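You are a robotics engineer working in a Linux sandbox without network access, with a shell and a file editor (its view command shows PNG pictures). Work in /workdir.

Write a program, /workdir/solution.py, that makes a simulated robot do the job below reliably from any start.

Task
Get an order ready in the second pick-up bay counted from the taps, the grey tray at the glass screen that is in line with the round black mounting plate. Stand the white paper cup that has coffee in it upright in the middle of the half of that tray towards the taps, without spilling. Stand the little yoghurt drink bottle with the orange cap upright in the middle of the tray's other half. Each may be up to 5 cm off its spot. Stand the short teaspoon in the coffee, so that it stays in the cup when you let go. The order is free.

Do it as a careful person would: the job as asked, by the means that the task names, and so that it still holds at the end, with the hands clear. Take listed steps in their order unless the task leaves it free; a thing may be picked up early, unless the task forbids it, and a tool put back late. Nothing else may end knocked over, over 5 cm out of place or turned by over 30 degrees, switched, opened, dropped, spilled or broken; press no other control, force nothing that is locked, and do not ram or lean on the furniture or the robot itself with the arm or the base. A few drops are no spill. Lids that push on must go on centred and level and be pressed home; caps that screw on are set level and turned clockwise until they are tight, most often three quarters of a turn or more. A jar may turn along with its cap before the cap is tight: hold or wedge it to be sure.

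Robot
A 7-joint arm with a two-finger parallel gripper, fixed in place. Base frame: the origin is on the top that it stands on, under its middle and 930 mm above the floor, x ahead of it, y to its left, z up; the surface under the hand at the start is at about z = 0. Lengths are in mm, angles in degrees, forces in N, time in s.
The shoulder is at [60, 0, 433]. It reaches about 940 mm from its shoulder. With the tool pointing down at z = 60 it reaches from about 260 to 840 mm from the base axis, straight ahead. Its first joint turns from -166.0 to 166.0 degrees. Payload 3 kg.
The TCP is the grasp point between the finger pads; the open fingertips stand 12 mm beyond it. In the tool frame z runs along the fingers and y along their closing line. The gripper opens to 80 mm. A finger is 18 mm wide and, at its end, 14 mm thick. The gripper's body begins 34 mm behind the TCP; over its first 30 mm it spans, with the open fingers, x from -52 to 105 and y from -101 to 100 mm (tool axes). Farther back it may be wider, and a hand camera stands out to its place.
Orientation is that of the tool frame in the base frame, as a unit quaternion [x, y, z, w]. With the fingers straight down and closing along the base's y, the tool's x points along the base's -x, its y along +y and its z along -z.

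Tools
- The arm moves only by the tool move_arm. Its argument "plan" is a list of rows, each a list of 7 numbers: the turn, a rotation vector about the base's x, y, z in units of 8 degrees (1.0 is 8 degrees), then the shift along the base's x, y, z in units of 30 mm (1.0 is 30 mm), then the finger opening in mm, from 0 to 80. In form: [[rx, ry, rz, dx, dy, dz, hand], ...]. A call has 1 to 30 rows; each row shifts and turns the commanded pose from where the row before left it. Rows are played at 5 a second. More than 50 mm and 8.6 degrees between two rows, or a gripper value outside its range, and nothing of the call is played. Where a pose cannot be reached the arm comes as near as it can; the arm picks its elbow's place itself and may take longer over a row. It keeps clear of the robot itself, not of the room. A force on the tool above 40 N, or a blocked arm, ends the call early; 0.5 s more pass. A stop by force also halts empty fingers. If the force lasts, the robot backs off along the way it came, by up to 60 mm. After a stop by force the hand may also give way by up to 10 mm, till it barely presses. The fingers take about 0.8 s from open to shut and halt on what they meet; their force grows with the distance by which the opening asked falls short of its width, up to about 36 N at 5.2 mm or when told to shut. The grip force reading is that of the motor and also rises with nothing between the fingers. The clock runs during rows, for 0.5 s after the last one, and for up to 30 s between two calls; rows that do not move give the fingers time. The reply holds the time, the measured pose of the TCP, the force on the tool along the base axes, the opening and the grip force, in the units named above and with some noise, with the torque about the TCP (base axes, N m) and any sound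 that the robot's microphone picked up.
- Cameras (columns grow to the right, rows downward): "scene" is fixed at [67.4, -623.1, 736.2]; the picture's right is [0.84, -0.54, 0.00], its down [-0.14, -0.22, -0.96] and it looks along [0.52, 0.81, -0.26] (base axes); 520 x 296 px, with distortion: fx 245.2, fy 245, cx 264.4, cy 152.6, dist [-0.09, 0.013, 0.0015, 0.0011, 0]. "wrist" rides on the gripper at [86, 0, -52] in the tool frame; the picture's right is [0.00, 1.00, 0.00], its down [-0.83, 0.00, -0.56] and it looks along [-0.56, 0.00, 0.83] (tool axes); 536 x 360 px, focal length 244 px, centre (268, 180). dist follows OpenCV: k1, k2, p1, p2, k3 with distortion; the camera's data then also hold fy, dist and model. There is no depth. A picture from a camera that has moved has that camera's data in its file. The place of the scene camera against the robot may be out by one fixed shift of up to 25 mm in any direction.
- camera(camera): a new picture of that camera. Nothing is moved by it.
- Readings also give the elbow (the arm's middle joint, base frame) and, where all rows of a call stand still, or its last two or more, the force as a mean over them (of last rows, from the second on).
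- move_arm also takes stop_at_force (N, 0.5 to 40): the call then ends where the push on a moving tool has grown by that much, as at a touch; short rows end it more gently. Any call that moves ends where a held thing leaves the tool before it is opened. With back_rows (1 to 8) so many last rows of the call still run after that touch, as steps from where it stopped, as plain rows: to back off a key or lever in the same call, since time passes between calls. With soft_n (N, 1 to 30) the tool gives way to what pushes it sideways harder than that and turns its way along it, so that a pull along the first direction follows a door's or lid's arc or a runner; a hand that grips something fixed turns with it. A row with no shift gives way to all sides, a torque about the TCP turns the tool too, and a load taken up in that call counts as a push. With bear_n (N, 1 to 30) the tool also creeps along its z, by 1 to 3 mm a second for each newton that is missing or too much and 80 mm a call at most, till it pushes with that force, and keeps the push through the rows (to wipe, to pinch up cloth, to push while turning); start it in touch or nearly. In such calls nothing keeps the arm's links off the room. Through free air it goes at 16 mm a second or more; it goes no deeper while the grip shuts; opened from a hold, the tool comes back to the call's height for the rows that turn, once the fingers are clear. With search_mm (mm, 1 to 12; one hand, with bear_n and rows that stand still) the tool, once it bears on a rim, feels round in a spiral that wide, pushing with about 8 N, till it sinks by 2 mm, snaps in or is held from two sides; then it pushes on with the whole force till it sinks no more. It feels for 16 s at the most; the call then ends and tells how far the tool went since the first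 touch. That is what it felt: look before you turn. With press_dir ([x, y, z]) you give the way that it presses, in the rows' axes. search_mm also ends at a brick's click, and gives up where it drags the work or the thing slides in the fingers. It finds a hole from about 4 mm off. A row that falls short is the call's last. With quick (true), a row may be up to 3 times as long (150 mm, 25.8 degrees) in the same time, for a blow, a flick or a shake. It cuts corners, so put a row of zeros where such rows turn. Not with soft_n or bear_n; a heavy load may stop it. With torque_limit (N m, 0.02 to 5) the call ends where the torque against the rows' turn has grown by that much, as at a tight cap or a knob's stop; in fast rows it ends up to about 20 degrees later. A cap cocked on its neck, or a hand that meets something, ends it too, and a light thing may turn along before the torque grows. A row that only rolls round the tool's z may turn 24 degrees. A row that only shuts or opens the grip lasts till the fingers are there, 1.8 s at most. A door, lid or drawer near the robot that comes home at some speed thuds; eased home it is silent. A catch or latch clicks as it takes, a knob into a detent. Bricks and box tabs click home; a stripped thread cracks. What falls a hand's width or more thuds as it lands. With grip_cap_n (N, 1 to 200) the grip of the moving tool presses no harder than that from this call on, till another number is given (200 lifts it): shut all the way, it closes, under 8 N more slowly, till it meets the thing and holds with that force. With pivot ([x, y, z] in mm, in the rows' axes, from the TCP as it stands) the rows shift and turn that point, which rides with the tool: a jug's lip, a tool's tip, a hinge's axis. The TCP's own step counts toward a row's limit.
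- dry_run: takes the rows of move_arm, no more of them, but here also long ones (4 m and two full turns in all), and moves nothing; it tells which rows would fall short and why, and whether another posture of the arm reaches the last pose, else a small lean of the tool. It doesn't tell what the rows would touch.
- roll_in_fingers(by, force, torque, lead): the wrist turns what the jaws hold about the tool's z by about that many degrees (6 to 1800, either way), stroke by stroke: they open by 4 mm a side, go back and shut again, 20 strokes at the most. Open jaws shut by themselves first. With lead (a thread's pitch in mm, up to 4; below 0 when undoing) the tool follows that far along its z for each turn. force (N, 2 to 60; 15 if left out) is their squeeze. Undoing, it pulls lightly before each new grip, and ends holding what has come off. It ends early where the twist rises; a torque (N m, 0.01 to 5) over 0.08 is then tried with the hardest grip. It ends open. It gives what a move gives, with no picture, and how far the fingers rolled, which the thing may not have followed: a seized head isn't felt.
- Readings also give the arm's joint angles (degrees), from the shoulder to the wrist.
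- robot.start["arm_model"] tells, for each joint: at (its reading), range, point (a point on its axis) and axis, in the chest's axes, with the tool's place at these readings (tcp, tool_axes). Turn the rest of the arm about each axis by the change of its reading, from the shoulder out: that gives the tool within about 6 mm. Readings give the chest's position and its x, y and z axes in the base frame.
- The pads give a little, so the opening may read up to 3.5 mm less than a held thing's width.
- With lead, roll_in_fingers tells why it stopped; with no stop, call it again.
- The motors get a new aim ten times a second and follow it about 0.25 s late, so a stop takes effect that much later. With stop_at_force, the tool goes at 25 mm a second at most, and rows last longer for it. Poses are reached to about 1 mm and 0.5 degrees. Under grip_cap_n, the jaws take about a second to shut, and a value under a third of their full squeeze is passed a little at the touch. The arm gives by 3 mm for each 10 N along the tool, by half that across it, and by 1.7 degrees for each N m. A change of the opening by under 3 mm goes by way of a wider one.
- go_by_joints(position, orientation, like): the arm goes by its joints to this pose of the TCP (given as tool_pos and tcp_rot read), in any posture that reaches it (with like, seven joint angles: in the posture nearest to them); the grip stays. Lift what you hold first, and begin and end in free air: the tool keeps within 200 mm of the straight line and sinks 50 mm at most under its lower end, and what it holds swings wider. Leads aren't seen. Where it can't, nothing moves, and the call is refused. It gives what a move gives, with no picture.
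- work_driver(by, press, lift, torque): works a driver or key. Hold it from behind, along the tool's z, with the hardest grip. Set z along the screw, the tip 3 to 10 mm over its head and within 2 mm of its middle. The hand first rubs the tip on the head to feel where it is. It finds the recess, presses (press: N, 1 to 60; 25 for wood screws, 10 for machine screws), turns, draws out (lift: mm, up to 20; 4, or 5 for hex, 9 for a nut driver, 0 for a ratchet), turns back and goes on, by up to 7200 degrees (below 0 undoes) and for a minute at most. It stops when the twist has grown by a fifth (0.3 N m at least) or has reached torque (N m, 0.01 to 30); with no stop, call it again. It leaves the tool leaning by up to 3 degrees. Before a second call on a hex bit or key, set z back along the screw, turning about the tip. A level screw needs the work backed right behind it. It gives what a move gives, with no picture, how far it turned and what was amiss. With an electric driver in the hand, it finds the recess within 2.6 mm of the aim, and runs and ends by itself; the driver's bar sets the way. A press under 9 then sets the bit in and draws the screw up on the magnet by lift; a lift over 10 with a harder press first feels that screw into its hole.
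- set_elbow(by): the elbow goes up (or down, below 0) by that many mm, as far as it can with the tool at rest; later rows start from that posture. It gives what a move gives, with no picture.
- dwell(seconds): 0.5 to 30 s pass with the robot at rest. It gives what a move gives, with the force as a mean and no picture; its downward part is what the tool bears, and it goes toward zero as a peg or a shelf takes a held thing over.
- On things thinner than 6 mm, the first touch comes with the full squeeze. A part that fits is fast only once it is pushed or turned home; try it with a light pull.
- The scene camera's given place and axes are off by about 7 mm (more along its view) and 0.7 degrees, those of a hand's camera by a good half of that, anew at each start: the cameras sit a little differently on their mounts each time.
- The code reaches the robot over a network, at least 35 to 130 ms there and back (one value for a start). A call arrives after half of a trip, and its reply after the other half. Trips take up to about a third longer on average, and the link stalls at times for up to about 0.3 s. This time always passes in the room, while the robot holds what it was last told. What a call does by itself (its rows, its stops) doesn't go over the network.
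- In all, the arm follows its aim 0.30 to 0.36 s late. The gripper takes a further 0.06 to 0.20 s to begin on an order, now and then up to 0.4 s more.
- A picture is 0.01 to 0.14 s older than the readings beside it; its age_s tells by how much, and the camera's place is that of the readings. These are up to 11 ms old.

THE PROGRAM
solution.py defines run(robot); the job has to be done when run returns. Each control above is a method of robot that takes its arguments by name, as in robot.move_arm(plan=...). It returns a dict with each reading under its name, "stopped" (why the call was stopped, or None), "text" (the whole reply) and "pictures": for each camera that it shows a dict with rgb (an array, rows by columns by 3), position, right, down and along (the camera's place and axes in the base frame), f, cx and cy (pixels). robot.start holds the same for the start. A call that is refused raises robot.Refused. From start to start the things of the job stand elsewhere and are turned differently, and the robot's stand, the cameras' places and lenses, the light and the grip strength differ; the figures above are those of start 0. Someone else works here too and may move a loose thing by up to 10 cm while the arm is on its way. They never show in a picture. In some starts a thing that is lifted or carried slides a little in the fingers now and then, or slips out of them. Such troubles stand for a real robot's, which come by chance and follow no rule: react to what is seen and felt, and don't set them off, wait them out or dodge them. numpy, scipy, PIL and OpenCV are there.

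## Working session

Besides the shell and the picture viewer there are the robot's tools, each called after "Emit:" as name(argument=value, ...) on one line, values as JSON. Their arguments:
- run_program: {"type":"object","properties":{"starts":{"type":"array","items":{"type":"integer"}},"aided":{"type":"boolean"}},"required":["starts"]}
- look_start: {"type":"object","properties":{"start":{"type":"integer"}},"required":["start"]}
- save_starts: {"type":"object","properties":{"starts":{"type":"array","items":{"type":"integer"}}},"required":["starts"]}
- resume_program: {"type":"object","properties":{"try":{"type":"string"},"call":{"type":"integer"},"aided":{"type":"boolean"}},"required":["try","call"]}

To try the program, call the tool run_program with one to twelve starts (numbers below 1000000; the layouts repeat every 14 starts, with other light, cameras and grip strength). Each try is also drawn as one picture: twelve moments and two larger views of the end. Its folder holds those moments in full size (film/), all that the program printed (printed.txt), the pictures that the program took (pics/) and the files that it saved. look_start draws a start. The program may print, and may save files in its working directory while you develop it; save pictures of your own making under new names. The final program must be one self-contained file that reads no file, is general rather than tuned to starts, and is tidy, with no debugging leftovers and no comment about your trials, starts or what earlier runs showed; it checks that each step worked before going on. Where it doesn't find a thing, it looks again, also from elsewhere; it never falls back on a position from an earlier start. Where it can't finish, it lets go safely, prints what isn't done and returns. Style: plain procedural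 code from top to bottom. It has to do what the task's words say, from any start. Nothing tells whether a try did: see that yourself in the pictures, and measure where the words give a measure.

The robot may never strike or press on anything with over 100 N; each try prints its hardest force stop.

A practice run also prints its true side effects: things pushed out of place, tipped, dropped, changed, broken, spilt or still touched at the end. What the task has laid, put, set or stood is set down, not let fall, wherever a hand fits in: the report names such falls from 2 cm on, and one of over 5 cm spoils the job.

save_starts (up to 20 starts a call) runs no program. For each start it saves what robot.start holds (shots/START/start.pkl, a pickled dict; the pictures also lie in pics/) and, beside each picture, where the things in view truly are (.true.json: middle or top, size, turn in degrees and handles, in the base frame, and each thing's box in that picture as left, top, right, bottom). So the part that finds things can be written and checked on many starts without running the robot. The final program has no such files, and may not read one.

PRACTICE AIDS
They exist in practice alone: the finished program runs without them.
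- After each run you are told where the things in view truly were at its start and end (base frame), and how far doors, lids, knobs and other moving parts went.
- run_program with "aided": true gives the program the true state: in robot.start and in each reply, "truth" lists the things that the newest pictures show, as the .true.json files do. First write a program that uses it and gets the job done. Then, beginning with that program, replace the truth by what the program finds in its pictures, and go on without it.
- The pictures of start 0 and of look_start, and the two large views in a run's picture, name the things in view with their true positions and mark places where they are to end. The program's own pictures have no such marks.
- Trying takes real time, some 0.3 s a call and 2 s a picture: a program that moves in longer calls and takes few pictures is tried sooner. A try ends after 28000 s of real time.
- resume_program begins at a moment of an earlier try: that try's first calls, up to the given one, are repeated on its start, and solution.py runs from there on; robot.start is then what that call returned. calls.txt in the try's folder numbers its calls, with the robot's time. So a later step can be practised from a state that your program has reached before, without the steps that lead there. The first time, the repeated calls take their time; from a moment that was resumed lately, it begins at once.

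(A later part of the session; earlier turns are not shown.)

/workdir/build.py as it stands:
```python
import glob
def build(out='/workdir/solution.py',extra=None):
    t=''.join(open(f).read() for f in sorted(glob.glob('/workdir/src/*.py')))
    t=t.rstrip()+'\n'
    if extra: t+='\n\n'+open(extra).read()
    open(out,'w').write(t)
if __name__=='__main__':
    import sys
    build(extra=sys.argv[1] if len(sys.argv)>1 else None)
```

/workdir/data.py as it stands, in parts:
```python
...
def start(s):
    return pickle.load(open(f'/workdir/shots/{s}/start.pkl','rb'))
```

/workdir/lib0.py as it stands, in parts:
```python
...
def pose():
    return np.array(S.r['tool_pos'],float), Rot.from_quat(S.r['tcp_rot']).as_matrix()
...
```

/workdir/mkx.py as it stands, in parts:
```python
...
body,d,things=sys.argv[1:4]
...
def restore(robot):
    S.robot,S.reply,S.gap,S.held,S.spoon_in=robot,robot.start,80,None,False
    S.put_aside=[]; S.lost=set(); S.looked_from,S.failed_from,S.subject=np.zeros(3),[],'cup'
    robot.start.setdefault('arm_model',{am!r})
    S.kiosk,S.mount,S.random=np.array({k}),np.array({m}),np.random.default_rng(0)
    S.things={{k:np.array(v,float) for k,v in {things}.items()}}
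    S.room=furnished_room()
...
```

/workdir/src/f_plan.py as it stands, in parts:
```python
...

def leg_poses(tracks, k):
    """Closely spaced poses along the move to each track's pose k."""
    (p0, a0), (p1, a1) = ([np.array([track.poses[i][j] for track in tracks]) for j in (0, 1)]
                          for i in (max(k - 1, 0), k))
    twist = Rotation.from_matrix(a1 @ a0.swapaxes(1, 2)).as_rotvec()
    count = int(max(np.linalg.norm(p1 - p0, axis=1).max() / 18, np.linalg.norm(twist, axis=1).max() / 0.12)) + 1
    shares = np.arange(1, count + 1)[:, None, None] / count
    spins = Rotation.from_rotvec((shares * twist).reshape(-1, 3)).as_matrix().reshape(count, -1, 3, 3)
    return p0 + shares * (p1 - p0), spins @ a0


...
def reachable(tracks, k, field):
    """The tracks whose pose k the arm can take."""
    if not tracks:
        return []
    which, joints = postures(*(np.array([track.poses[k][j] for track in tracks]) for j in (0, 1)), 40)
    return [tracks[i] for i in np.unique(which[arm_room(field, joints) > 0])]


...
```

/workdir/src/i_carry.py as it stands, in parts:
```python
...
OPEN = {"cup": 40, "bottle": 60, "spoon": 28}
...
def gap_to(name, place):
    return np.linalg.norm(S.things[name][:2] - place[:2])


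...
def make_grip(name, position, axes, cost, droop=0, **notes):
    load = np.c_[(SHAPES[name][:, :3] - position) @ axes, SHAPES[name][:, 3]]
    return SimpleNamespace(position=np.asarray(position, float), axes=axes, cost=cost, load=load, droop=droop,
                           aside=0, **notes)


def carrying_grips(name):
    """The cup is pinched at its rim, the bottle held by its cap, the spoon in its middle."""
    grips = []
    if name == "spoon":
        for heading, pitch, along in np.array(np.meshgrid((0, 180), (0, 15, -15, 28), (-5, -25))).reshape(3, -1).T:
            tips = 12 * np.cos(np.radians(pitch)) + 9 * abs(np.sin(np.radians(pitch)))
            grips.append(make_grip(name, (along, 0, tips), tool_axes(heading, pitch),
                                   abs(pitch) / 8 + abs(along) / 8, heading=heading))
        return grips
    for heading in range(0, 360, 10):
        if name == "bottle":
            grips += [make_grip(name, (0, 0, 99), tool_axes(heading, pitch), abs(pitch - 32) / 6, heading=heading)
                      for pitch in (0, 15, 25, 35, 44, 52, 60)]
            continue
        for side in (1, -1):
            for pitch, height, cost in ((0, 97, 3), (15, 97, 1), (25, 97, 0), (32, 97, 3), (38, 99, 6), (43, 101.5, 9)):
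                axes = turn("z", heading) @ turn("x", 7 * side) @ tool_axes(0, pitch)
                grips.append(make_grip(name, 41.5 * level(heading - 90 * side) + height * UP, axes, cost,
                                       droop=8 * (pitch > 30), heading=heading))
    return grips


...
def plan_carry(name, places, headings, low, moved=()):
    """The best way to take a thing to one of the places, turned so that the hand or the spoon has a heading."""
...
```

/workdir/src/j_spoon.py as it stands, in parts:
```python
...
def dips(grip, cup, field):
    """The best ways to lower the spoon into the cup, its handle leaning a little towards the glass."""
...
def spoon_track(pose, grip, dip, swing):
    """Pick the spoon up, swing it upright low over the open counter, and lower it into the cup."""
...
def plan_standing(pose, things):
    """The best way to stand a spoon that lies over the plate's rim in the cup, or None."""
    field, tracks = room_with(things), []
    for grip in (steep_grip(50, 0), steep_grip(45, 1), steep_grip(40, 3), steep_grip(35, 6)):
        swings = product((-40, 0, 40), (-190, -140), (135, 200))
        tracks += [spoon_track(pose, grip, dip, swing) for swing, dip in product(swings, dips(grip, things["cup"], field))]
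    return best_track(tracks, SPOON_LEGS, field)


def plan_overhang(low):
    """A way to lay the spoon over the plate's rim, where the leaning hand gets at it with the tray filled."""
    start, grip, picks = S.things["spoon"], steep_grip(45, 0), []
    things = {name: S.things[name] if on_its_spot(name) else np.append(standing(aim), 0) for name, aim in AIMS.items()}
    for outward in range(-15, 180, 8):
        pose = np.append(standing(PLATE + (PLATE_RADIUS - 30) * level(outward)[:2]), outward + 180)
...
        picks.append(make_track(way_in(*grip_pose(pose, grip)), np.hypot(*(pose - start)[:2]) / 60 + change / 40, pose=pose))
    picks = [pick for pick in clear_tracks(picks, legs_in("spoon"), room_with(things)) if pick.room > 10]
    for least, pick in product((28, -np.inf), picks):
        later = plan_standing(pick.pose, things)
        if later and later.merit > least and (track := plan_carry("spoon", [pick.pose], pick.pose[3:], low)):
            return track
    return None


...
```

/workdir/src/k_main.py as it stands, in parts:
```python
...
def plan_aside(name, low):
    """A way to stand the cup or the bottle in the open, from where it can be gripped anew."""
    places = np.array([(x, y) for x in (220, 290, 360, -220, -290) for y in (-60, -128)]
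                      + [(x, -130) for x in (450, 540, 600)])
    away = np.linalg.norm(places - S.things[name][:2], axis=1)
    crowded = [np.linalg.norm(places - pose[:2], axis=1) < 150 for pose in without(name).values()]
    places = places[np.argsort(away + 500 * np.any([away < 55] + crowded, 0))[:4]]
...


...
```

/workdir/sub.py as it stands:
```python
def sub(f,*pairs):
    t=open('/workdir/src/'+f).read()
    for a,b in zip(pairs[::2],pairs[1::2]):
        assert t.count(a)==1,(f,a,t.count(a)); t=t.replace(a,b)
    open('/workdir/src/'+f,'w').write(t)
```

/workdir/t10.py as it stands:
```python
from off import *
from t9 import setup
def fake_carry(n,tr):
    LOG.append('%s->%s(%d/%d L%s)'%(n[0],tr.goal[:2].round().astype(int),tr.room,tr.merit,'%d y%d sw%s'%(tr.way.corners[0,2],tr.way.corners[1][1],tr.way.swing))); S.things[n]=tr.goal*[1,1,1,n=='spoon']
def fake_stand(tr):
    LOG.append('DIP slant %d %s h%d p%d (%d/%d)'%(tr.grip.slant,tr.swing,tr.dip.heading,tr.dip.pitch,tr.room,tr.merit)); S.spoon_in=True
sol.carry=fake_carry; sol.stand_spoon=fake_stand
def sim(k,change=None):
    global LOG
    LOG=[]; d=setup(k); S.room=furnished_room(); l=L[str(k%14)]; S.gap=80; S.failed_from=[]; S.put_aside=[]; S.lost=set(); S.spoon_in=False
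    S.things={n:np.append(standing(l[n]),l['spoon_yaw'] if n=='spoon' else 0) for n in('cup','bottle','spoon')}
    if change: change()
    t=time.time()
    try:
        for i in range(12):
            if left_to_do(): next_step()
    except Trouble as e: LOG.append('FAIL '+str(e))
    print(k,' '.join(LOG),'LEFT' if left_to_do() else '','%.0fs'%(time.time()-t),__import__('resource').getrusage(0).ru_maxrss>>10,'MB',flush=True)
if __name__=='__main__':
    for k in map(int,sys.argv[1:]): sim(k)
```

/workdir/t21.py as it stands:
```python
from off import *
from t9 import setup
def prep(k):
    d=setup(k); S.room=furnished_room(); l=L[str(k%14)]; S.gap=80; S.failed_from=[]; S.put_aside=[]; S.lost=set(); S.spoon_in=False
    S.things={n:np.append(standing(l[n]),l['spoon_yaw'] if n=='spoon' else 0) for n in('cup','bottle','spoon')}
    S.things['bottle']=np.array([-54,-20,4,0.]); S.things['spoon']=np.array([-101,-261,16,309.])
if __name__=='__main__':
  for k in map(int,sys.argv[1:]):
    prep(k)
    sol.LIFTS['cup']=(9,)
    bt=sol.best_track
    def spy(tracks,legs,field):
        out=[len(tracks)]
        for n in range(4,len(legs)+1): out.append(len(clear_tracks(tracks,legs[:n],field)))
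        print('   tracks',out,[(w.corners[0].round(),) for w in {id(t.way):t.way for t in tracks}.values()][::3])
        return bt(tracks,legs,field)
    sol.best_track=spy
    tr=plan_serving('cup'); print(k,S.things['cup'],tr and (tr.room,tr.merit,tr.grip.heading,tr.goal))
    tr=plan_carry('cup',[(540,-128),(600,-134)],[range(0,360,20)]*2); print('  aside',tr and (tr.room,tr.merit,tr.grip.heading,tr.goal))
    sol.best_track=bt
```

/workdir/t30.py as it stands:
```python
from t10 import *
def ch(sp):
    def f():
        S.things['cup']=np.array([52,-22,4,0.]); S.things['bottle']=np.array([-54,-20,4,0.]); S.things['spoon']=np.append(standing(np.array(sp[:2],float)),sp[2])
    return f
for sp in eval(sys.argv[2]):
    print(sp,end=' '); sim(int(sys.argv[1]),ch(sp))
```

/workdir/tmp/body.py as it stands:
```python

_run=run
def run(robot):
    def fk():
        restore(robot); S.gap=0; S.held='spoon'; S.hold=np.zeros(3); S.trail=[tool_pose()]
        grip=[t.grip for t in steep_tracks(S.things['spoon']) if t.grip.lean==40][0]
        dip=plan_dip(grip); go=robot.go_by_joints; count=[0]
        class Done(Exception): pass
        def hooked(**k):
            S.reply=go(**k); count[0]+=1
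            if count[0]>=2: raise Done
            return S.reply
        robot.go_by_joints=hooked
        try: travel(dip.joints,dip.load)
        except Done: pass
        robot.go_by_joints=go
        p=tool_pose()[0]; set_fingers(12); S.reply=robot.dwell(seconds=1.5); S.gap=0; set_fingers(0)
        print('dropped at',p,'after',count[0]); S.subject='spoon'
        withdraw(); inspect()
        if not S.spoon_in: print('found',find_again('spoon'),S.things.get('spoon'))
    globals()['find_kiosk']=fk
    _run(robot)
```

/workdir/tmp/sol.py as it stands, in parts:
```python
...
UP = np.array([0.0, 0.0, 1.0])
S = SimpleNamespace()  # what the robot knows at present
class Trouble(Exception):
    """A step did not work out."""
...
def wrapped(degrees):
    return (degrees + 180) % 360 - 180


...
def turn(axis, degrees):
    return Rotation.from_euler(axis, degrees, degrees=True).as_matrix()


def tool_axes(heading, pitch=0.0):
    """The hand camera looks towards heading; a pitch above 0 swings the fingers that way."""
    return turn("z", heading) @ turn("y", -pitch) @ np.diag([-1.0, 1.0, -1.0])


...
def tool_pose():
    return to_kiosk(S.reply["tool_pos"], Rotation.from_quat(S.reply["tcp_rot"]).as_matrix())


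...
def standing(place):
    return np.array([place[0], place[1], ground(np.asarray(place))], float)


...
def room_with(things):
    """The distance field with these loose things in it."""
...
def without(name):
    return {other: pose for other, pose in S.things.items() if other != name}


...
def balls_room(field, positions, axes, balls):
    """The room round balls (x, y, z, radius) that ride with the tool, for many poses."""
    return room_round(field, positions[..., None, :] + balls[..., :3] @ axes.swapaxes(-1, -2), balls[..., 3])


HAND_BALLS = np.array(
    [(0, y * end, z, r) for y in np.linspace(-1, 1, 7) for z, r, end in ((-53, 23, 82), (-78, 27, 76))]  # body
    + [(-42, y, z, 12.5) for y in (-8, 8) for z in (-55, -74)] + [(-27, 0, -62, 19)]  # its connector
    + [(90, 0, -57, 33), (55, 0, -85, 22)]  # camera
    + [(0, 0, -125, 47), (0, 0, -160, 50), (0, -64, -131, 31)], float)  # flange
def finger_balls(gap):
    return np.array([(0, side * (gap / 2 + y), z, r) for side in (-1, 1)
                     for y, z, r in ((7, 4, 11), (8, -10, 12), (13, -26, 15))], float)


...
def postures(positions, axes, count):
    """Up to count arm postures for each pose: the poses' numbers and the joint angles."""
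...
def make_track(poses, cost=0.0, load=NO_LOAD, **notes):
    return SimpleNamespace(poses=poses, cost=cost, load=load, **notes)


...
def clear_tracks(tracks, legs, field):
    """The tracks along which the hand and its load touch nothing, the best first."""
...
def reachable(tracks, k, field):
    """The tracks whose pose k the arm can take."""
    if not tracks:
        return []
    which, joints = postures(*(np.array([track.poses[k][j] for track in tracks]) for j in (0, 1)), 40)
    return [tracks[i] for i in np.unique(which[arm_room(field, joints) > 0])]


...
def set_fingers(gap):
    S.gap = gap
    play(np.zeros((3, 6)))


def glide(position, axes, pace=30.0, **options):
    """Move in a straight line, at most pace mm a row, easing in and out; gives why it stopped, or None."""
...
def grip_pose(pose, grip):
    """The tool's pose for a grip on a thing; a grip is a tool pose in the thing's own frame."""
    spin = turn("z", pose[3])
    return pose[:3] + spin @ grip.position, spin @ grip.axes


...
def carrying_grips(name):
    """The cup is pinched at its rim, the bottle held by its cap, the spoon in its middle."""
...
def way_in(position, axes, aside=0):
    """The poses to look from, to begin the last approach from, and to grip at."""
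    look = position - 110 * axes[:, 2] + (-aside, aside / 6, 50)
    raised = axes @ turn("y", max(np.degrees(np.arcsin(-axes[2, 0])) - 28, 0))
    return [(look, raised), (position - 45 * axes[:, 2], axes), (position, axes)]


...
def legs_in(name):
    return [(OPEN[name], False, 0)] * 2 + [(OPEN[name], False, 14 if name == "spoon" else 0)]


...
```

```bash
cd /workdir; (timeout 560 python3 t30.py 0 "[(-80,-41,329),(20,-75,170),(40,-110,60),(110,-70,240)]" > tmp/o1 2>&1 &  sleep 3; timeout 560 python3 t30.py 9 "[(0,-40,90),(60,-130,270),(-50,-70,10),(120,0,100)]" > tmp/o2 2>&1; wait); cat tmp/o1 tmp/o2
```

```text
(-80, -41, 329) 0 b->[-220 -128](12/27 L28 y-100 sw30) c->[ 220 -128](18/41 L13 y-134 sw0) b->[-220 -128](18/44 L9 y-128 swNone) b->[-220 -128](18/44 L9 y-128 swNone) b->[-220 -128](18/39 L24 y-128 swNone) c->[ 52 -22](18/42 L9 y-150 swNone) c->[ 220 -128](18/41 L13 y-134 sw0) c->[ 52 -22](18/41 L9 y-134 swNone) c->[ 220 -128](18/41 L13 y-134 sw0) c->[ 52 -22](18/41 L9 y-134 sw0) c->[220 -60](18/37 L28 y-100 swNone) c->[ 52 -22](18/42 L9 y-134 swNone) LEFT 388s 240 MB
(0, -40, 90) 9 c->[ 220 -128](18/41 L13 y-134 sw-30) s->[ -84 -249](10/-7 L31 y-249 swNone) c->[ 52 -22](18/41 L9 y-134 swNone) DIP slant 34 (0, -140, 135) h90 p43 (18/35)  43s 229 MB
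(60, -130, 270) 9 c->[220 -60](18/36 L28 y-100 swNone) s->[ -84 -249](18/40 L31 y-249 swNone) c->[ 52 -22](18/41 L9 y-134 swNone) DIP slant 34 (0, -140, 135) h90 p43 (18/36)  38s 237 MB
(-50, -70, 10) 9 b->[-220  -60](12/31 L28 y-100 swNone) c->[ 290 -128](12/35 L13 y-128 sw0) b->[-220 -128](18/43 L9 y-128 sw0) b->[-220 -128](18/43 L9 y-128 swNone) b->[-220 -128](18/38 L24 y-128 swNone) c->[ 220 -128](18/44 L9 y-128 sw0) c->[ 290 -128](18/44 L9 y-128 swNone) b->[-54 -20](18/35 L28 y-122 swNone) c->[ 52 -22](18/35 L28 y-100 sw30) c->[220 -60](18/37 L28 y-100 sw-30) c->[ 52 -22](18/37 L28 y-100 sw0) FAIL the hand does not get at what is left LEFT 320s 251 MB
```

```bash
cd /workdir; cat > t32.py <<'E'
from t21 import *
prep(0)
for sp in [(-80,-41,329),(-50,-70,10),(20,-75,170),(110,-70,240),(0,-30,0),(0,-100,0)]:
    S.things={'spoon':np.append(standing(np.array(sp[:2],float)),sp[2])}
    field=room_with({}); out=[]
    for g in carrying_grips('spoon'):
        t=make_track(way_in(*grip_pose(S.things['spoon'],g)),g.cost,grip=g)
        P=np.array([p for p,a in t.poses]); A=np.array([a for p,a in t.poses])
        h=balls_room(field,P,A,HAND_BALLS); f=balls_room(field,P+14*UP,A,finger_balls(28))
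        ok=bool(clear_tracks([t],legs_in('spoon'),field)); r=ok and bool(reachable(reachable([t],2,field),0,field))
        out.append('h%d p%d a%d: %s f%d %s'%(g.heading,np.degrees(np.arcsin(g.axes[2,0]))*-1,g.position[0],h.astype(int),f[2],'R' if r else 'c' if ok else ''))
    print(sp); print('  '+' | '.join(out))
E
python3 t32.py
```

```text
(-80, -41, 329)
  h0 p0 a-5: [19 -1  5] f3  | h0 p0 a-25: [17 -3 -7] f1  | h180 p0 a-5: [ 25 -19 -13] f3  | h180 p0 a-25: [ 17 -19 -13] f1  | h0 p14 a-5: [ -9 -16 -19] f3  | h0 p14 a-25: [ -9 -28 -27] f1  | h180 p14 a-5: [21 -7 -4] f3  | h180 p14 a-25: [ 21 -17  -8] f1  | h0 p-14 a-5: [21  2 22] f3  | h0 p-14 a-25: [21 -5 13] f1  | h180 p-14 a-5: [  5 -23 -19] f3  | h180 p-14 a-25: [ -7 -28 -27] f1  | h0 p28 a-5: [-33 -36 -34] f6  | h0 p28 a-25: [-33 -44 -43] f1  | h180 p28 a-5: [16 12 -6] f3  | h180 p28 a-25: [11  0 -9] f1 
(-50, -70, 10)
  h0 p0 a-5: [26  1 26] f13  | h0 p0 a-25: [26  3 31] f13  | h180 p0 a-5: [26 -5 -2] f13  | h180 p0 a-25: [26 -1  1] f13  | h0 p14 a-5: [22  7 11] f13  | h0 p14 a-25: [23  9 15] f13  | h180 p14 a-5: [ 21 -14  -4] f13  | h180 p14 a-25: [ 21 -10  -2] f13  | h0 p-14 a-5: [21  4 29] f13  | h0 p-14 a-25: [21  4 33] f13  | h180 p-14 a-5: [22  1  4] f13  | h180 p-14 a-25: [23  5  7] f13  | h0 p28 a-5: [14 17 -5] f13  | h0 p28 a-25: [16 17 -5] f13  | h180 p28 a-5: [  9 -24  -9] f13  | h180 p28 a-25: [  9 -20  -9] f13 
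(20, -75, 170)
  h0 p0 a-5: [26 -1  1] f13  | h0 p0 a-25: [27  2  5] f13  | h180 p0 a-5: [26  3 35] f13  | h180 p0 a-25: [27  5 35] f13  | h0 p14 a-5: [25  5 -1] f13  | h0 p14 a-25: [25  9  4] f13  | h180 p14 a-5: [21  5 10] f13  | h180 p14 a-25: [22  7 11] f13  | h0 p-14 a-5: [ 21 -10   1] f13  | h0 p-14 a-25: [22 -7  4] f13  | h180 p-14 a-5: [25 11 37] f13  | h180 p-14 a-25: [25 13 31] f13  | h0 p28 a-5: [ 16  12 -20] f13  | h0 p28 a-25: [19 16 -8] f13  | h180 p28 a-5: [ 9 12 -9] f13  | h180 p28 a-25: [ 9 13 -9] f13 
(110, -70, 240)
  h0 p0 a-5: [19 10 10] f2  | h0 p0 a-25: [19 -2 -2] f1  | h180 p0 a-5: [39 23 29] f2  | h180 p0 a-25: [30 10 13] f1  | h0 p14 a-5: [ -9 -17  -7] f2  | h0 p14 a-25: [-13 -23 -23] f1  | h180 p14 a-5: [64 50 15] f2  | h180 p14 a-25: [51 32 15] f1  | h0 p-14 a-5: [51  4 26] f2  | h0 p-14 a-25: [44 -5  7] f1  | h180 p-14 a-5: [21 -4 -7] f2  | h180 p-14 a-25: [ 21 -20 -23] f1  | h0 p28 a-5: [-33 -36 -34] f1  | h0 p28 a-25: [-33 -47 -44] f1  | h180 p28 a-5: [70 26 -5] f2  | h180 p28 a-25: [70 35 -5] f1 
(0, -30, 0)
  h0 p0 a-5: [ 9 -3 -7] f13  | h0 p0 a-25: [ 9 -3 -7] f13  | h180 p0 a-5: [  9 -19 -13] f13  | h180 p0 a-25: [  9 -19 -13] f13  | h0 p14 a-5: [ 9 -4 -7] f13  | h0 p14 a-25: [ 9 -4 -7] f13  | h180 p14 a-5: [  9 -23  -9] f13  | h180 p14 a-25: [  9 -23  -9] f13  | h0 p-14 a-5: [ 9 -4 -7] f13  | h0 p-14 a-25: [ 9 -4 -7] f13  | h180 p-14 a-5: [  9 -23  -9] f13  | h180 p-14 a-25: [  9 -23  -9] f13  | h0 p28 a-5: [  9  -4 -21] f13  | h0 p28 a-25: [  9  -4 -20] f13  | h180 p28 a-5: [  9 -31 -20] f13  | h180 p28 a-25: [  9 -31  -9] f13 
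(0, -100, 0)
  h0 p0 a-5: [31 22 20] f9 R | h0 p0 a-25: [31 22 20] f9 R | h180 p0 a-5: [31 21 23] f9 R | h180 p0 a-25: [31 21 25] f9 R | h0 p14 a-5: [28 25 -4] f9  | h0 p14 a-25: [28 25 -4] f9  | h180 p14 a-5: [28 20 -3] f9  | h180 p14 a-25: [28 20  7] f9 R | h0 p-14 a-5: [28 25 28] f9 R | h0 p-14 a-25: [28 25 28] f9 R | h180 p-14 a-5: [28 20 26] f9 R | h180 p-14 a-25: [28 20 26] f9 R | h0 p28 a-5: [ 19  16 -22] f9  | h0 p28 a-25: [ 19  22 -20] f9  | h180 p28 a-5: [ 19  16 -21] f9  | h180 p28 a-25: [19 16 -9] f9 
```

```bash
cd /workdir; python3 - <<'E'
from sub import sub
sub('i_carry.py','''        for heading, pitch, along in np.array(np.meshgrid((0, 180), (0, 15, -15, 28), (-5, -25))).reshape(3, -1).T:
            tips = 12 * np.cos(np.radians(pitch)) + 9 * abs(np.sin(np.radians(pitch)))
            grips.append(make_grip(name, (along, 0, tips), tool_axes(heading, pitch),
                                   abs(pitch) / 8 + abs(along) / 8, heading=heading))
''','''        for heading, pitch, roll, along in product((0, 180), (0, 15, -15, 28), (0, 13, -13), (-5, -25, 8)):
            axes = turn("x", roll) @ tool_axes(heading, pitch)
            tips = abs(axes[2]) @ (9, OPEN[name] / 2 + 10, 12)
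            cost = abs(pitch) / 8 + abs(along + 5) / 5 + 8 * (along > 0) + abs(roll)
            grips.append(make_grip(name, (along, 0, tips), axes, cost, heading=heading))
''')
sub('k_main.py','''    away = np.linalg.norm(places - S.things[name][:2], axis=1)
    crowded = [np.linalg.norm(places - pose[:2], axis=1) < 150 for pose in without(name).values()]
    places = places[np.argsort(away + 500 * np.any([away < 55] + crowded, 0))[:4]]
    return plan_carry(name, places, range(0, 360, 40), low)
''','''    places = sorted((place for place in places if gap_to(name, place) > 55),
                    key=lambda place: gap_to(name, place) + 500 * any(gap_to(other, place) < 170 for other in without(name)))
    return plan_carry(name, places[:4], range(0, 360, 40), low)
''')
E
(timeout 500 python3 t30.py 0 "[(20,-75,170),(40,-110,60),(110,-70,240),(-80,-41,329)]" > tmp/o1 2>&1 &  sleep 3; timeout 500 python3 t30.py 9 "[(-50,-70,10),(0,-40,90),(50,-85,20),(0,-70,140)]" > tmp/o2 2>&1; wait); cat tmp/o1 tmp/o2
```

```text
(20, -75, 170) 0 c->[220 -60](18/38 L28 y-70 swNone) s->[ -84 -249](18/18 L31 y-249 swNone) c->[ 52 -22](18/41 L9 y-134 sw0) DIP slant 34 (0, -140, 135) h90 p43 (18/35)  51s 239 MB
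(40, -110, 60) 0 c->[ 220 -128](18/37 L28 y-128 swNone) s->[ -84 -249](18/34 L31 y-249 sw0) c->[ 52 -22](18/41 L9 y-150 swNone) DIP slant 34 (0, -140, 135) h90 p43 (18/35)  53s 239 MB
(110, -70, 240) 0 c->[-220 -128](18/40 L13 y-150 swNone) s->[  85 -264](15/22 L31 y-263 swNone) c->[ 52 -22](18/40 L9 y-134 sw0) DIP slant 39 (0, -140, 135) h90 p35 (16/39)  41s 239 MB
(-80, -41, 329) 0 b->[-290  -60](11/27 L28 y-100 swNone) s->[ -84 -249](4/0 L31 y-175 sw0) b->[-54 -20](11/32 L9 y-134 sw0) DIP slant 34 (0, -140, 135) h90 p43 (18/35)  60s 242 MB
(-50, -70, 10) 9 b->[-220  -60](12/31 L28 y-100 swNone) s->[ -84 -249](8/9 L31 y-175 sw0) b->[-54 -20](13/34 L9 y-134 swNone) DIP slant 34 (0, -190, 135) h90 p43 (18/36)  47s 240 MB
(0, -40, 90) 9 c->[ 220 -128](18/41 L13 y-134 sw-30) s->[-101 -261](13/-18 L31 y-260 swNone) c->[ 52 -22](18/41 L9 y-150 swNone) DIP slant 34 (0, -190, 135) h90 p43 (18/43)  43s 240 MB
(50, -85, 20) 9 c->[220 -60](18/36 L28 y-100 swNone) s->[ -84 -249](16/21 L31 y-249 swNone) c->[ 52 -22](18/41 L9 y-134 swNone) DIP slant 34 (0, -140, 135) h90 p43 (18/36)  43s 240 MB
(0, -70, 140) 9 c->[220 -60](18/36 L28 y-100 swNone) b->[-220 -128](18/35 L28 y-122 sw0) s->[ -84 -249](18/32 L31 y-175 sw0) b->[-54 -20](18/40 L9 y-122 sw0) c->[ 52 -22](18/41 L9 y-134 sw0) DIP slant 34 (0, -190, 135) h90 p43 (18/35)  93s 246 MB
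```

```bash
cd /workdir; cat > mkd.py <<'E'
# mkd.py run 'things' n f : normal loop from a resumed moment, opening the fingers at share f of the n-th carry_to with the spoon
import sys,subprocess
run,things,n,f=sys.argv[1:5]
open('tmp/body.py','w').write(f'''
_run=run
def run(robot):
    ct=carry_to; count=[0]
    def hooked(name,pose,pace,**k):
        count[0]+=name=='spoon'
        if count[0]=={n} and name=='spoon':
            p,a=tool_pose(); tw=Rotation.from_matrix(pose[1]@a.T).as_rotvec()
            glide(p+{f}*(pose[0]-p),Rotation.from_rotvec({f}*tw).as_matrix()@a,pace)
            print('dropped at',tool_pose()[0]); set_fingers(12); S.reply=robot.dwell(seconds=1.0); set_fingers(0)
            raise Trouble('test drop')
        return ct(name,pose,pace,**k)
    globals()['carry_to']=hooked
    globals()['find_kiosk']=lambda:restore(robot)
    _run(robot)
''')
subprocess.run(['python3','mkx.py','tmp/body.py',run,things])
E
grep "sight" runs/033_start206/dev.txt | tail -9; python3 mkd.py 033_start206 "{'cup':[47,-25,4,0],'bottle':[-53,-21,4,0],'spoon':[86,-264,16,228]}" 3 0.6
```

```text
180 sight bottle True [-52. -20.   4.   0.]
189 sight cup True [803. -76.   0.   0.]
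194 sight cup True [803. -76.   0.   0.]
252 sight cup True [ 47. -25.   4.   0.]
259 sight spoon True [  86. -264.   16.  228.]
263 sight spoon True [  88. -262.   16.  229.]
275 sight cup True [ 47. -25.   4.   0.]
298 sight cup True [ 47. -25.   4.   0.]
298 sight bottle True [-53. -21.   4.   0.]
```

Emit:
resume_program(try="033_start206", call=88, aided=true)

```text
start 206: the program ran to its end; ended at 582 s after 162 calls; force stops 0; side effects: none; picture: runs/034_start206/film.png
truly, at the start (base frame, mm): large paper cup middle [774.0, 100.0, 55.0], turned -39.0 degrees; second pick-up bay top [259.0, 724.0, 4.0], turned 135.0 degrees; yoghurt drink middle [505.0, 307.0, 52.0], turned 111.0 degrees; teaspoon middle [318.0, 472.0, 7.0], turned 44.0 degrees; iced tea tap middle [482.0, 13.0, 464.0], turned to 0.0 degrees (shut 0.0, open 48.0); cold brew tap middle [543.0, 74.0, 464.0], turned to 0.0 degrees (shut 0.0, open 48.0); berry soda tap middle [424.0, -46.0, 517.0], turned to -0.0 degrees (shut 0.0, open 48.0); oat milk tap middle [366.0, -103.0, 461.0], turned to 0.0 degrees (shut 0.0, open 48.0); tap grate middle [459.0, -10.0, 18.0], turned 135.0 degrees; tap drip pan middle [459.0, -10.0, 10.0], turned 135.0 degrees; clear plastic cup middle [418.0, 210.0, 85.0], turned 157.0 degrees; clear plastic cup middle [418.0, 210.0, 77.0], turned -135.0 degrees
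truly, at the end (base frame, mm): large paper cup middle [287.0, 666.0, 59.0], turned 19.0 degrees; second pick-up bay top [259.0, 724.0, 4.0], turned 135.0 degrees; yoghurt drink middle [209.0, 747.0, 56.0], turned -120.0 degrees; teaspoon middle [273.0, 643.0, 78.0], turned 64.0 degrees; lid middle [209.0, 747.0, 106.0], turned -120.0 degrees; second hatch shutter middle [321.0, 786.0, 79.0], slid to 0.0 (shut 0.0, open 158.0); clear plastic cup middle [297.0, 322.0, 85.0], turned -135.0 degrees; clear plastic cup middle [297.0, 322.0, 77.0], turned -68.0 degrees; clear plastic cup middle [297.0, 322.0, 69.0], turned 0.0 degrees; clear plastic cup middle [297.0, 322.0, 61.0], turned 67.0 degrees
truly, parts that move: iced tea tap turns from 0 (shut) to 48 (open) degrees: 0 at the start, 0 to 0 on the way, 0 at the end; cold brew tap turns from 0 (shut) to 48 (open) degrees: 0 at the start, 0 to 0 on the way, 0 at the end; berry soda tap turns from 0 (shut) to 48 (open) degrees: -0 at the start, -0 to -0 on the way, -0 at the end; oat milk tap turns from 0 (shut) to 48 (open) degrees: 0 at the start, 0 to 0 on the way, 0 at the end; second hatch shutter slides from 0 (shut) to 158 (open) mm: 0 at the start, 0 to 0 on the way, 0 at the end; third hatch shutter slides from 0 (shut) to 158 (open) mm: 0 at the start, 0 to 0 on the way, 0 at the end
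dropped at [  62. -112.  198.]
Trouble: test drop.
Trouble: a move was stopped (stopped in row 6: the force on the tool changed by as much as was asked; the commanded pose now lies on the row's line, as far along as the tool got).
Trouble: the fingers did not get down beside the spoon.
The order is ready.
```

```bash
cd /workdir; grep -v "snap\|travel\|  at " runs/034_start206/dev.txt | cut -c1-150 | uniq | head -90
```

```text
252 STEEP room 16 merit 43 p [ 123. -223.   22.] head 48 tilt 45 q [ 34.  41.  23. 111.  22.  62.  37.] (0, -140, 135) 90 39 pred [ 39.  52.  24. 114.
260 sight spoon True [  87. -264.   16.  228.]
265 sight spoon True [  85. -264.   16.  228.]
269 shut 8.6 22.8 [ 124. -222.   22.]
281 shut 0.0 18.2 [  62. -112.  198.]
281 WITHDRAW spoon
286    true spoon [ 77. -57.  13.] yaw 214 tilt 175 [-1.0, 26.0]
286 sight cup True [ 47. -25.   4.   0.]
286 sight bottle True [-52. -20.   4.   0.]
286 streak 0.0
286 notch 0.10
288    true spoon [ 77. -57.  13.] yaw 214 tilt 175 [-1.0, 26.0]
288 sight cup True [ 46. -25.   4.   0.]
288 sight bottle True [-52. -21.   4.   0.]
288 streak 1.0
288 notch 0.10
292    true spoon [ 77. -57.  13.] yaw 214 tilt 175 [-1.0, 26.0]
292 sight cup True [ 47. -25.   4.   0.]
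292 sight bottle True [-52. -20.   4.   0.]
292 streak 0.0
292 notch 0.11
295 sight spoon True [ 78. -58.   4. 216.]
295 CARRY cup room 18 merit 38 p [ 88. -32. 101.] head 77 tilt 26 q [ 70.  24.  -2. 122. -40.  12.  73.] lift 28.0 goal [-220. -128.    0.    0.]
319    true spoon [ 77. -57.  13.] yaw 214 tilt 175 [-1.0, 26.0]
319 sight cup True [ 47. -25.   4.   0.]
324 sight cup True [ 46. -25.   4.   0.]
328 shut 2.2 23.2 [ 88. -33. 101.]
353 STOP stopped in row 10: the force on the tool changed by as much as [-180. -135.   99.] 
353 feel True [-179.9, -134.7, 99.1]
361    true spoon [ 77. -57.  13.] yaw 214 tilt 175 [-1.0, 26.0]
361 sight cup True [-214. -127.    0.    0.]
361 CARRY spoon room 17 merit 24 p [ 82. -56.  23.] head -148 tilt 20 q [ 60.  34.  12. 114. -51.  25. -53.] lift 31.0 goal [  85. -264.   16.  229.]
371 sight spoon True [ 79. -55.   4. 217.]
375 sight spoon True [ 81. -53.   4. 217.]
378 STOP stopped in row 6: the force on the tool changed by as much as  [ 82. -53.  31.] 
378 WITHDRAW spoon
394    true spoon [ 77. -57.  13.] yaw 214 tilt 175 [-1.0, 26.0]
394 sight spoon True [ 83. -54.   4. 218.]
394 CARRY spoon room 6 merit 9 p [ 76. -59.  18.] head -142 tilt 15 q [ 56.  41.  22. 101. -43.  45. -68.] lift 31.0 goal [  85. -264.   16.  229.]
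401    true spoon [ 77. -57.  13.] yaw 214 tilt 175 [-1.0, 26.0]
401 sight spoon True [ 82. -51.   4. 212.]
401 does not fit from here
401 CARRY spoon room 10 merit 11 p [ 86. -49.  23.] head -152 tilt 20 q [ 57.  36.  16. 112. -53.  28. -49.] lift 31.0 goal [  85. -264.   16.  229.]
406 sight spoon True [ 79. -55.   4. 217.]
410 sight spoon True [ 80. -53.   4. 218.]
414 STOP stopped in row 3: the force on the tool changed by as much as  [ 83. -51.  31.] 
414 feel True [82.8, -51.3, 31.4]
414 WITHDRAW spoon
430    true spoon [ 77. -57.  13.] yaw 214 tilt 175 [-1.0, 26.0]
430 sight spoon True [ 82. -55.   4. 218.]
430 CARRY spoon room 6 merit 1 p [ 76. -60.  18.] head -142 tilt 15 q [ 55.  42.  24. 101. -45.  46. -66.] lift 31.0 goal [  85. -264.   16.  229.]
438    true spoon [ 77. -57.  13.] yaw 214 tilt 175 [-1.0, 26.0]
438 sight spoon True [ 79. -54.   4. 214.]
442    true spoon [ 77. -57.  13.] yaw 214 tilt 175 [-1.0, 26.0]
442 sight spoon True [ 81. -53.   4. 214.]
447 STOP stopped in row 8: the force on the tool changed by as much as  [ 73. -58.  18.] 
447 feel True [72.6, -58.4, 18.4]
450 shut 4.9 23.2 [ 73. -59.  20.]
472 feel False [79.9, -269.6, 30.9]
481 sight spoon True [  86. -262.   16.  229.]
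481 CARRY cup room 18 merit 41 p [-173. -134.   97.] head 77 tilt 26 q [ 98.  36.  -3. 100. -35.  30.  91.] lift 9.0 goal [ 52. -22.   4.   0.]
491    true spoon [  83. -266.   24.] yaw 229 tilt 176 [13.0, 35.0]
491 sight cup True [-214. -127.    0.    0.]
496    true spoon [  83. -266.   24.] yaw 229 tilt 176 [13.0, 35.0]
496 sight cup False [-214. -127.    0.    0.]
498    true spoon [  83. -266.   24.] yaw 229 tilt 176 [13.0, 35.0]
498 sight cup True [-214. -127.    0.    0.]
505 shut 2.2 23.3 [-173. -134.   98.]
529 STOP stopped in row 10: the force on the tool changed by as much as [ 92. -29. 104.] 
529 feel True [92.3, -28.8, 103.5]
537    true spoon [  83. -266.   24.] yaw 229 tilt 176 [13.0, 35.0]
537 sight cup True [ 60. -23.   4.   0.]
537 STEEP room 16 merit 33 p [ 122. -220.   22.] head 49 tilt 45 q [ 33.  42.  25. 110.  20.  62.  38.] (0, -190, 135) 90 39 pred [ 38.  53.  26. 113.
544 sight spoon True [  87. -263.   16.  228.]
549 sight spoon True [  83. -267.   16.  228.]
553 shut 8.1 22.7 [ 124. -223.   23.]
561    true spoon [  56. -116.  185.] yaw 262 tilt 111 [117.0, 253.0]
561 sight cup True [ 60. -23.   4.   0.]
571 STOP stopped in row 8: the force on the tool changed by as much as  [ 60. -17. 141.] 
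571 feel True [60.0, -17.1, 141.1]
582    true spoon [ 65. -47.  78.] yaw 109 tilt 74 [8.0, 149.0]
582 sight cup True [ 60. -22.   4.   0.]
582 sight bottle True [-53. -20.   4.   0.]
582 streak 1.1
582 notch 0.92
```

View /workdir/runs/034_start206/film.png

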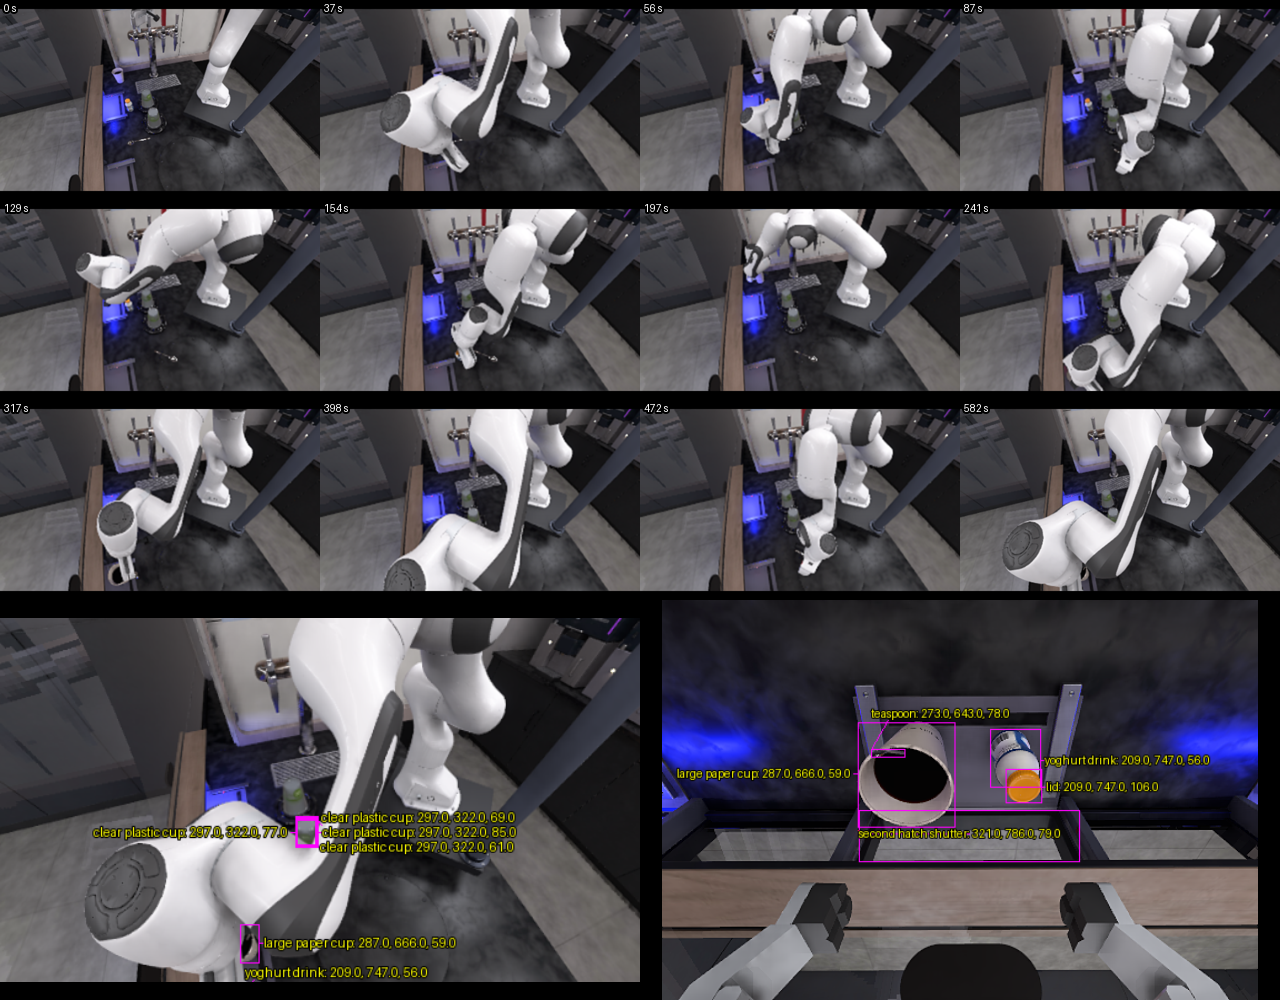

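```bash
cd /workdir; grep "sight" runs/033_start111/dev.txt | tail -8; grep " 2[34].\.. s camera" runs/033_start111/calls.txt; python3 mkd.py 033_start111 "{'cup':[51,-23,4,0],'bottle':[-52,-20,4,0],'spoon':[-85,-250,16,300]}" 4 0.35
```

```text
179 sight cup True [753. -75.   0.   0.]
184 sight cup True [752. -74.   0.   0.]
240 sight cup True [ 51. -23.   4.   0.]
249 sight spoon True [ -85. -250.   16.  300.]
254 sight spoon True [ -87. -247.   16.  300.]
267 sight cup True [ 51. -23.   4.   0.]
290 sight cup True [ 51. -23.   4.   0.]
290 sight bottle True [-52. -20.   4.   0.]
87 240.4 s camera
91 249.4 s camera
```

Emit:
resume_program(try="033_start111", call=87, aided=true)

```text
start 111: the program ran to its end; ended at 527 s after 131 calls; force stops 0; side effects: none; picture: runs/035_start111/film.png
truly, at the start (base frame, mm): 
truly, at the end (base frame, mm): large paper cup middle [674.0, 77.0, 59.0], turned -20.0 degrees; second pick-up bay top [695.0, 129.0, 4.0], turned 90.0 degrees; yoghurt drink middle [675.0, 179.0, 56.0], turned -123.0 degrees; teaspoon middle [691.0, 77.0, 75.0], turned -176.0 degrees; lid middle [675.0, 179.0, 106.0], turned -123.0 degrees; second hatch shutter middle [782.0, 129.0, 79.0], slid to 0.0 (shut 0.0, open 158.0); clear plastic cup middle [438.0, -182.0, 85.0], turned -180.0 degrees; clear plastic cup middle [438.0, -182.0, 77.0], turned -112.0 degrees; clear plastic cup middle [438.0, -182.0, 69.0], turned -45.0 degrees; clear plastic cup middle [438.0, -182.0, 61.0], turned 23.0 degrees
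truly, parts that move: second hatch shutter slides from 0 (shut) to 158 (open) mm: 0 at the start, 0 to 0 on the way, 0 at the end; third hatch shutter slides from 0 (shut) to 158 (open) mm: 0 at the start, 0 to 0 on the way, 0 at the end
dropped at [ 50. -64. 248.]
Trouble: test drop.
The order is ready.
```

```bash
cd /workdir; grep "CARRY\|STEEP\|true spoon\|False\|sight spoon\|streak" runs/035_start111/dev.txt | cut -c1-150 | uniq -f1 | head -50; python3 mkd.py 033_start111 "{'cup':[51,-23,4,0],'bottle':[-52,-20,4,0],'spoon':[-85,-250,16,300]}" 3 0.3
```

```text
240 STEEP room 18 merit 35 p [-113. -202.   22.] head 120 tilt 40 q [ 71.  73. -61.  80.  47. 102. -28.] (0, -190, 135) 90 43 pred [ 77.  77. -56.  94
251 sight spoon True [ -84. -250.   16.  301.]
256    true spoon [ -86. -249.   20.] yaw 300 tilt 4 [9.0, 32.0]
256 sight spoon True [ -87. -247.   16.  300.]
269    true spoon [  51. -111.  189.] yaw 273 tilt 62 [124.0, 255.0]
282    true spoon [ 10. -54.   9.] yaw 297 tilt 18 [-5.0, 23.0]
282 streak 0.0
285    true spoon [ 10. -54.   9.] yaw 297 tilt 18 [-5.0, 23.0]
285 streak 0.0
289    true spoon [ 10. -54.   9.] yaw 297 tilt 18 [-5.0, 23.0]
289 streak 0.0
292    true spoon [ 10. -54.   9.] yaw 297 tilt 18 [-5.0, 23.0]
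292 sight spoon True [ 11. -53.   4. 295.]
292 CARRY cup room 18 merit 38 p [ 10. -30. 101.] head 103 tilt 26 q [ 86.  45. -67. 130.  81.  25. -51.] lift 28.0 goal [ 220. -128.    0.  -20.]
321    true spoon [ 10. -54.   9.] yaw 297 tilt 18 [-5.0, 23.0]
326 sight cup False [ 51. -23.   4.   0.]
328    true spoon [ 10. -54.   9.] yaw 297 tilt 18 [-5.0, 23.0]
365 CARRY spoon room 8 merit 25 p [  9. -48.  18.] head 115 tilt 15 q [ 60.  39. -45. 125.  72.  28. -67.] lift 31.0 goal [  85. -264.   16.  229.]
375    true spoon [ 10. -54.   9.] yaw 297 tilt 18 [-5.0, 23.0]
375 sight spoon True [ 10. -52.   4. 295.]
379    true spoon [ 10. -54.   9.] yaw 297 tilt 18 [-5.0, 23.0]
379 sight spoon True [  5. -57.   4. 302.]
382    true spoon [ 10. -54.   9.] yaw 297 tilt 18 [-5.0, 23.0]
382 sight spoon True [ 10. -52.   4. 295.]
426 sight spoon True [  94. -258.   16.  233.]
426 CARRY cup room 18 merit 43 p [ 175. -141.   97.] head 113 tilt 26 q [  52.    7.  -48.  150.   92.    5. -106.] lift 9.0 goal [ 52. -22.   4.   0.
438 sight cup False [ 215. -127.    0.    0.]
480    true spoon [  87. -266.   21.] yaw 231 tilt 9 [8.0, 33.0]
480 STEEP room 18 merit 44 p [ 127. -214.   22.] head 53 tilt 40 q [ 40.  57. -58. 108.  55.  93. -10.] (0, -140, 135) 90 43 pred [ 43.  63. -49. 115.
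488 sight spoon True [  89. -266.   16.  232.]
492 sight spoon True [  89. -265.   16.  233.]
504    true spoon [  49. -113.  188.] yaw 264 tilt 62 [122.0, 253.0]
527    true spoon [50. -4. 75.] yaw 274 tilt 65 [8.0, 142.0]
527 streak 15.3
```

Emit:
resume_program(try="033_start111", call=87, aided=true)

```text
start 111: the program ran to its end; ended at 392 s after 80 calls; force stops 0; side effects: none; picture: runs/036_start111/film.png
truly, at the start (base frame, mm): 
truly, at the end (base frame, mm): large paper cup middle [673.0, 77.0, 59.0], turned 2.0 degrees; second pick-up bay top [695.0, 129.0, 4.0], turned 90.0 degrees; yoghurt drink middle [675.0, 179.0, 56.0], turned -123.0 degrees; teaspoon middle [691.0, 77.0, 75.0], turned -171.0 degrees; lid middle [675.0, 179.0, 106.0], turned -123.0 degrees; second hatch shutter middle [782.0, 129.0, 79.0], slid to 0.0 (shut 0.0, open 158.0); clear plastic cup middle [438.0, -182.0, 85.0], turned -180.0 degrees; clear plastic cup middle [438.0, -182.0, 77.0], turned -112.0 degrees; clear plastic cup middle [438.0, -182.0, 69.0], turned -45.0 degrees; clear plastic cup middle [438.0, -182.0, 61.0], turned 23.0 degrees
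truly, parts that move: second hatch shutter slides from 0 (shut) to 158 (open) mm: 0 at the start, 0 to 0 on the way, 0 at the end; third hatch shutter slides from 0 (shut) to 158 (open) mm: 0 at the start, 0 to 0 on the way, 0 at the end
dropped at [  -7. -159.  166.]
Trouble: test drop.
The order is ready.
```

```bash
cd /workdir; python3 build.py; awk 'length>120 {print FILENAME":"FNR": "$0}' src/*.py; wc -l solution.py
```

```text
src/f_plan.py:78:         which, joints = postures(*(np.array([track.poses[0][j] for track in batch]) for j in (0, 1)), max(25, 400 // len(batch)))
src/i_carry.py:97:         if low and name != "spoon" and goal[2] > 0:  # rise before the tray, so that it clears the edge even if it has slid
src/j_spoon.py:60:         tracks += [spoon_track(pose, grip, dip, swing) for swing, dip in product(swings, dips(grip, things["cup"], field))]
src/j_spoon.py:71:         picks.append(make_track(way_in(*grip_pose(pose, grip)), np.hypot(*(pose - start)[:2]) / 60 + change / 40, pose=pose))
src/k_main.py:27:                     key=lambda place: gap_to(name, place) + 500 * any(gap_to(other, place) < 170 for other in without(name)))
1463 solution.py
```

```bash
cd /workdir; python3 - <<'E'
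from sub import sub
sub('f_plan.py','''        which, joints = postures(*(np.array([track.poses[0][j] for track in batch]) for j in (0, 1)), max(25, 400 // len(batch)))
''','''        which, joints = postures(*nth_poses(batch, 0), max(25, 400 // len(batch)))
''','''postures(*(np.array([track.poses[k][j] for track in tracks]) for j in (0, 1)), 40)''','postures(*nth_poses(tracks, k), 40)',
'''    (p0, a0), (p1, a1) = ([np.array([track.poses[i][j] for track in tracks]) for j in (0, 1)]
                          for i in (max(k - 1, 0), k))
''','''    (p0, a0), (p1, a1) = nth_poses(tracks, max(k - 1, 0)), nth_poses(tracks, k)
''','''def leg_poses(tracks, k):''','''def nth_poses(tracks, k):
    return np.array([track.poses[k][0] for track in tracks]), np.array([track.poses[k][1] for track in tracks])


def leg_poses(tracks, k):''')
sub('i_carry.py','  # rise before the tray, so that it clears the edge even if it has slid','  # rise before the tray, to clear its edge even after a slide')
sub('j_spoon.py','''        swings = product((-40, 0, 40), (-190, -140), (135, 200))
        tracks += [spoon_track(pose, grip, dip, swing) for swing, dip in product(swings, dips(grip, things["cup"], field))]
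''','''        for dip, swing in product(dips(grip, things["cup"], field), product((-40, 0, 40), (-190, -140), (135, 200))):
            tracks.append(spoon_track(pose, grip, dip, swing))
''','''        change = abs(wrapped(pose[3] - start[3]))
        picks.append(make_track(way_in(*grip_pose(pose, grip)), np.hypot(*(pose - start)[:2]) / 60 + change / 40, pose=pose))
''','''        cost = gap_to("spoon", pose) / 60 + abs(wrapped(pose[3] - start[3])) / 40
        picks.append(make_track(way_in(*grip_pose(pose, grip)), cost, pose=pose))
''')
sub('k_main.py','''    places = sorted((place for place in places if gap_to(name, place) > 55),
                    key=lambda place: gap_to(name, place) + 500 * any(gap_to(other, place) < 170 for other in without(name)))
''','''    places = sorted((place for place in places if gap_to(name, place) > 55), key=lambda place: gap_to(name, place))
    places.sort(key=lambda place: any(gap_to(other, place) < 170 for other in without(name)))
''')
E
python3 build.py dev.py; cat > meas2.py <<'E'
# meas2.py runprefix : last sightings from dev logs
import glob,sys,re
for d in sorted(glob.glob(f'runs/{sys.argv[1]}_start*'),key=lambda d:int(d.split('start')[1])):
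    t=open(d+'/dev.txt').read()
    last=lambda n:re.findall(r'sight %s True \[(.*?)\]'%n,t)[-1].split()[:2]
    print(d[5:],'cup',last('cup'),'bottle',last('bottle'),'streak',re.findall(r'streak (\S+)',t)[-2:],'notch',re.findall(r'notch (\S+)',t)[-1:],'carries',[(a[0],b,c) for a,b,c in re.findall(r'CARRY (\w+) room (\S+) merit \S+ .*lift (\d+)',t)])
E
timeout 200 python3 t10.py 9
```

```text
9 s->[  85 -264](14/36 L31 y-175 swNone) b->[-54 -20](18/34 L9 y-148 sw60) c->[ 52 -22](14/33 L9 y-134 sw0) DIP slant 34 (0, -190, 135) h90 p43 (18/43)  11s 242 MB
```

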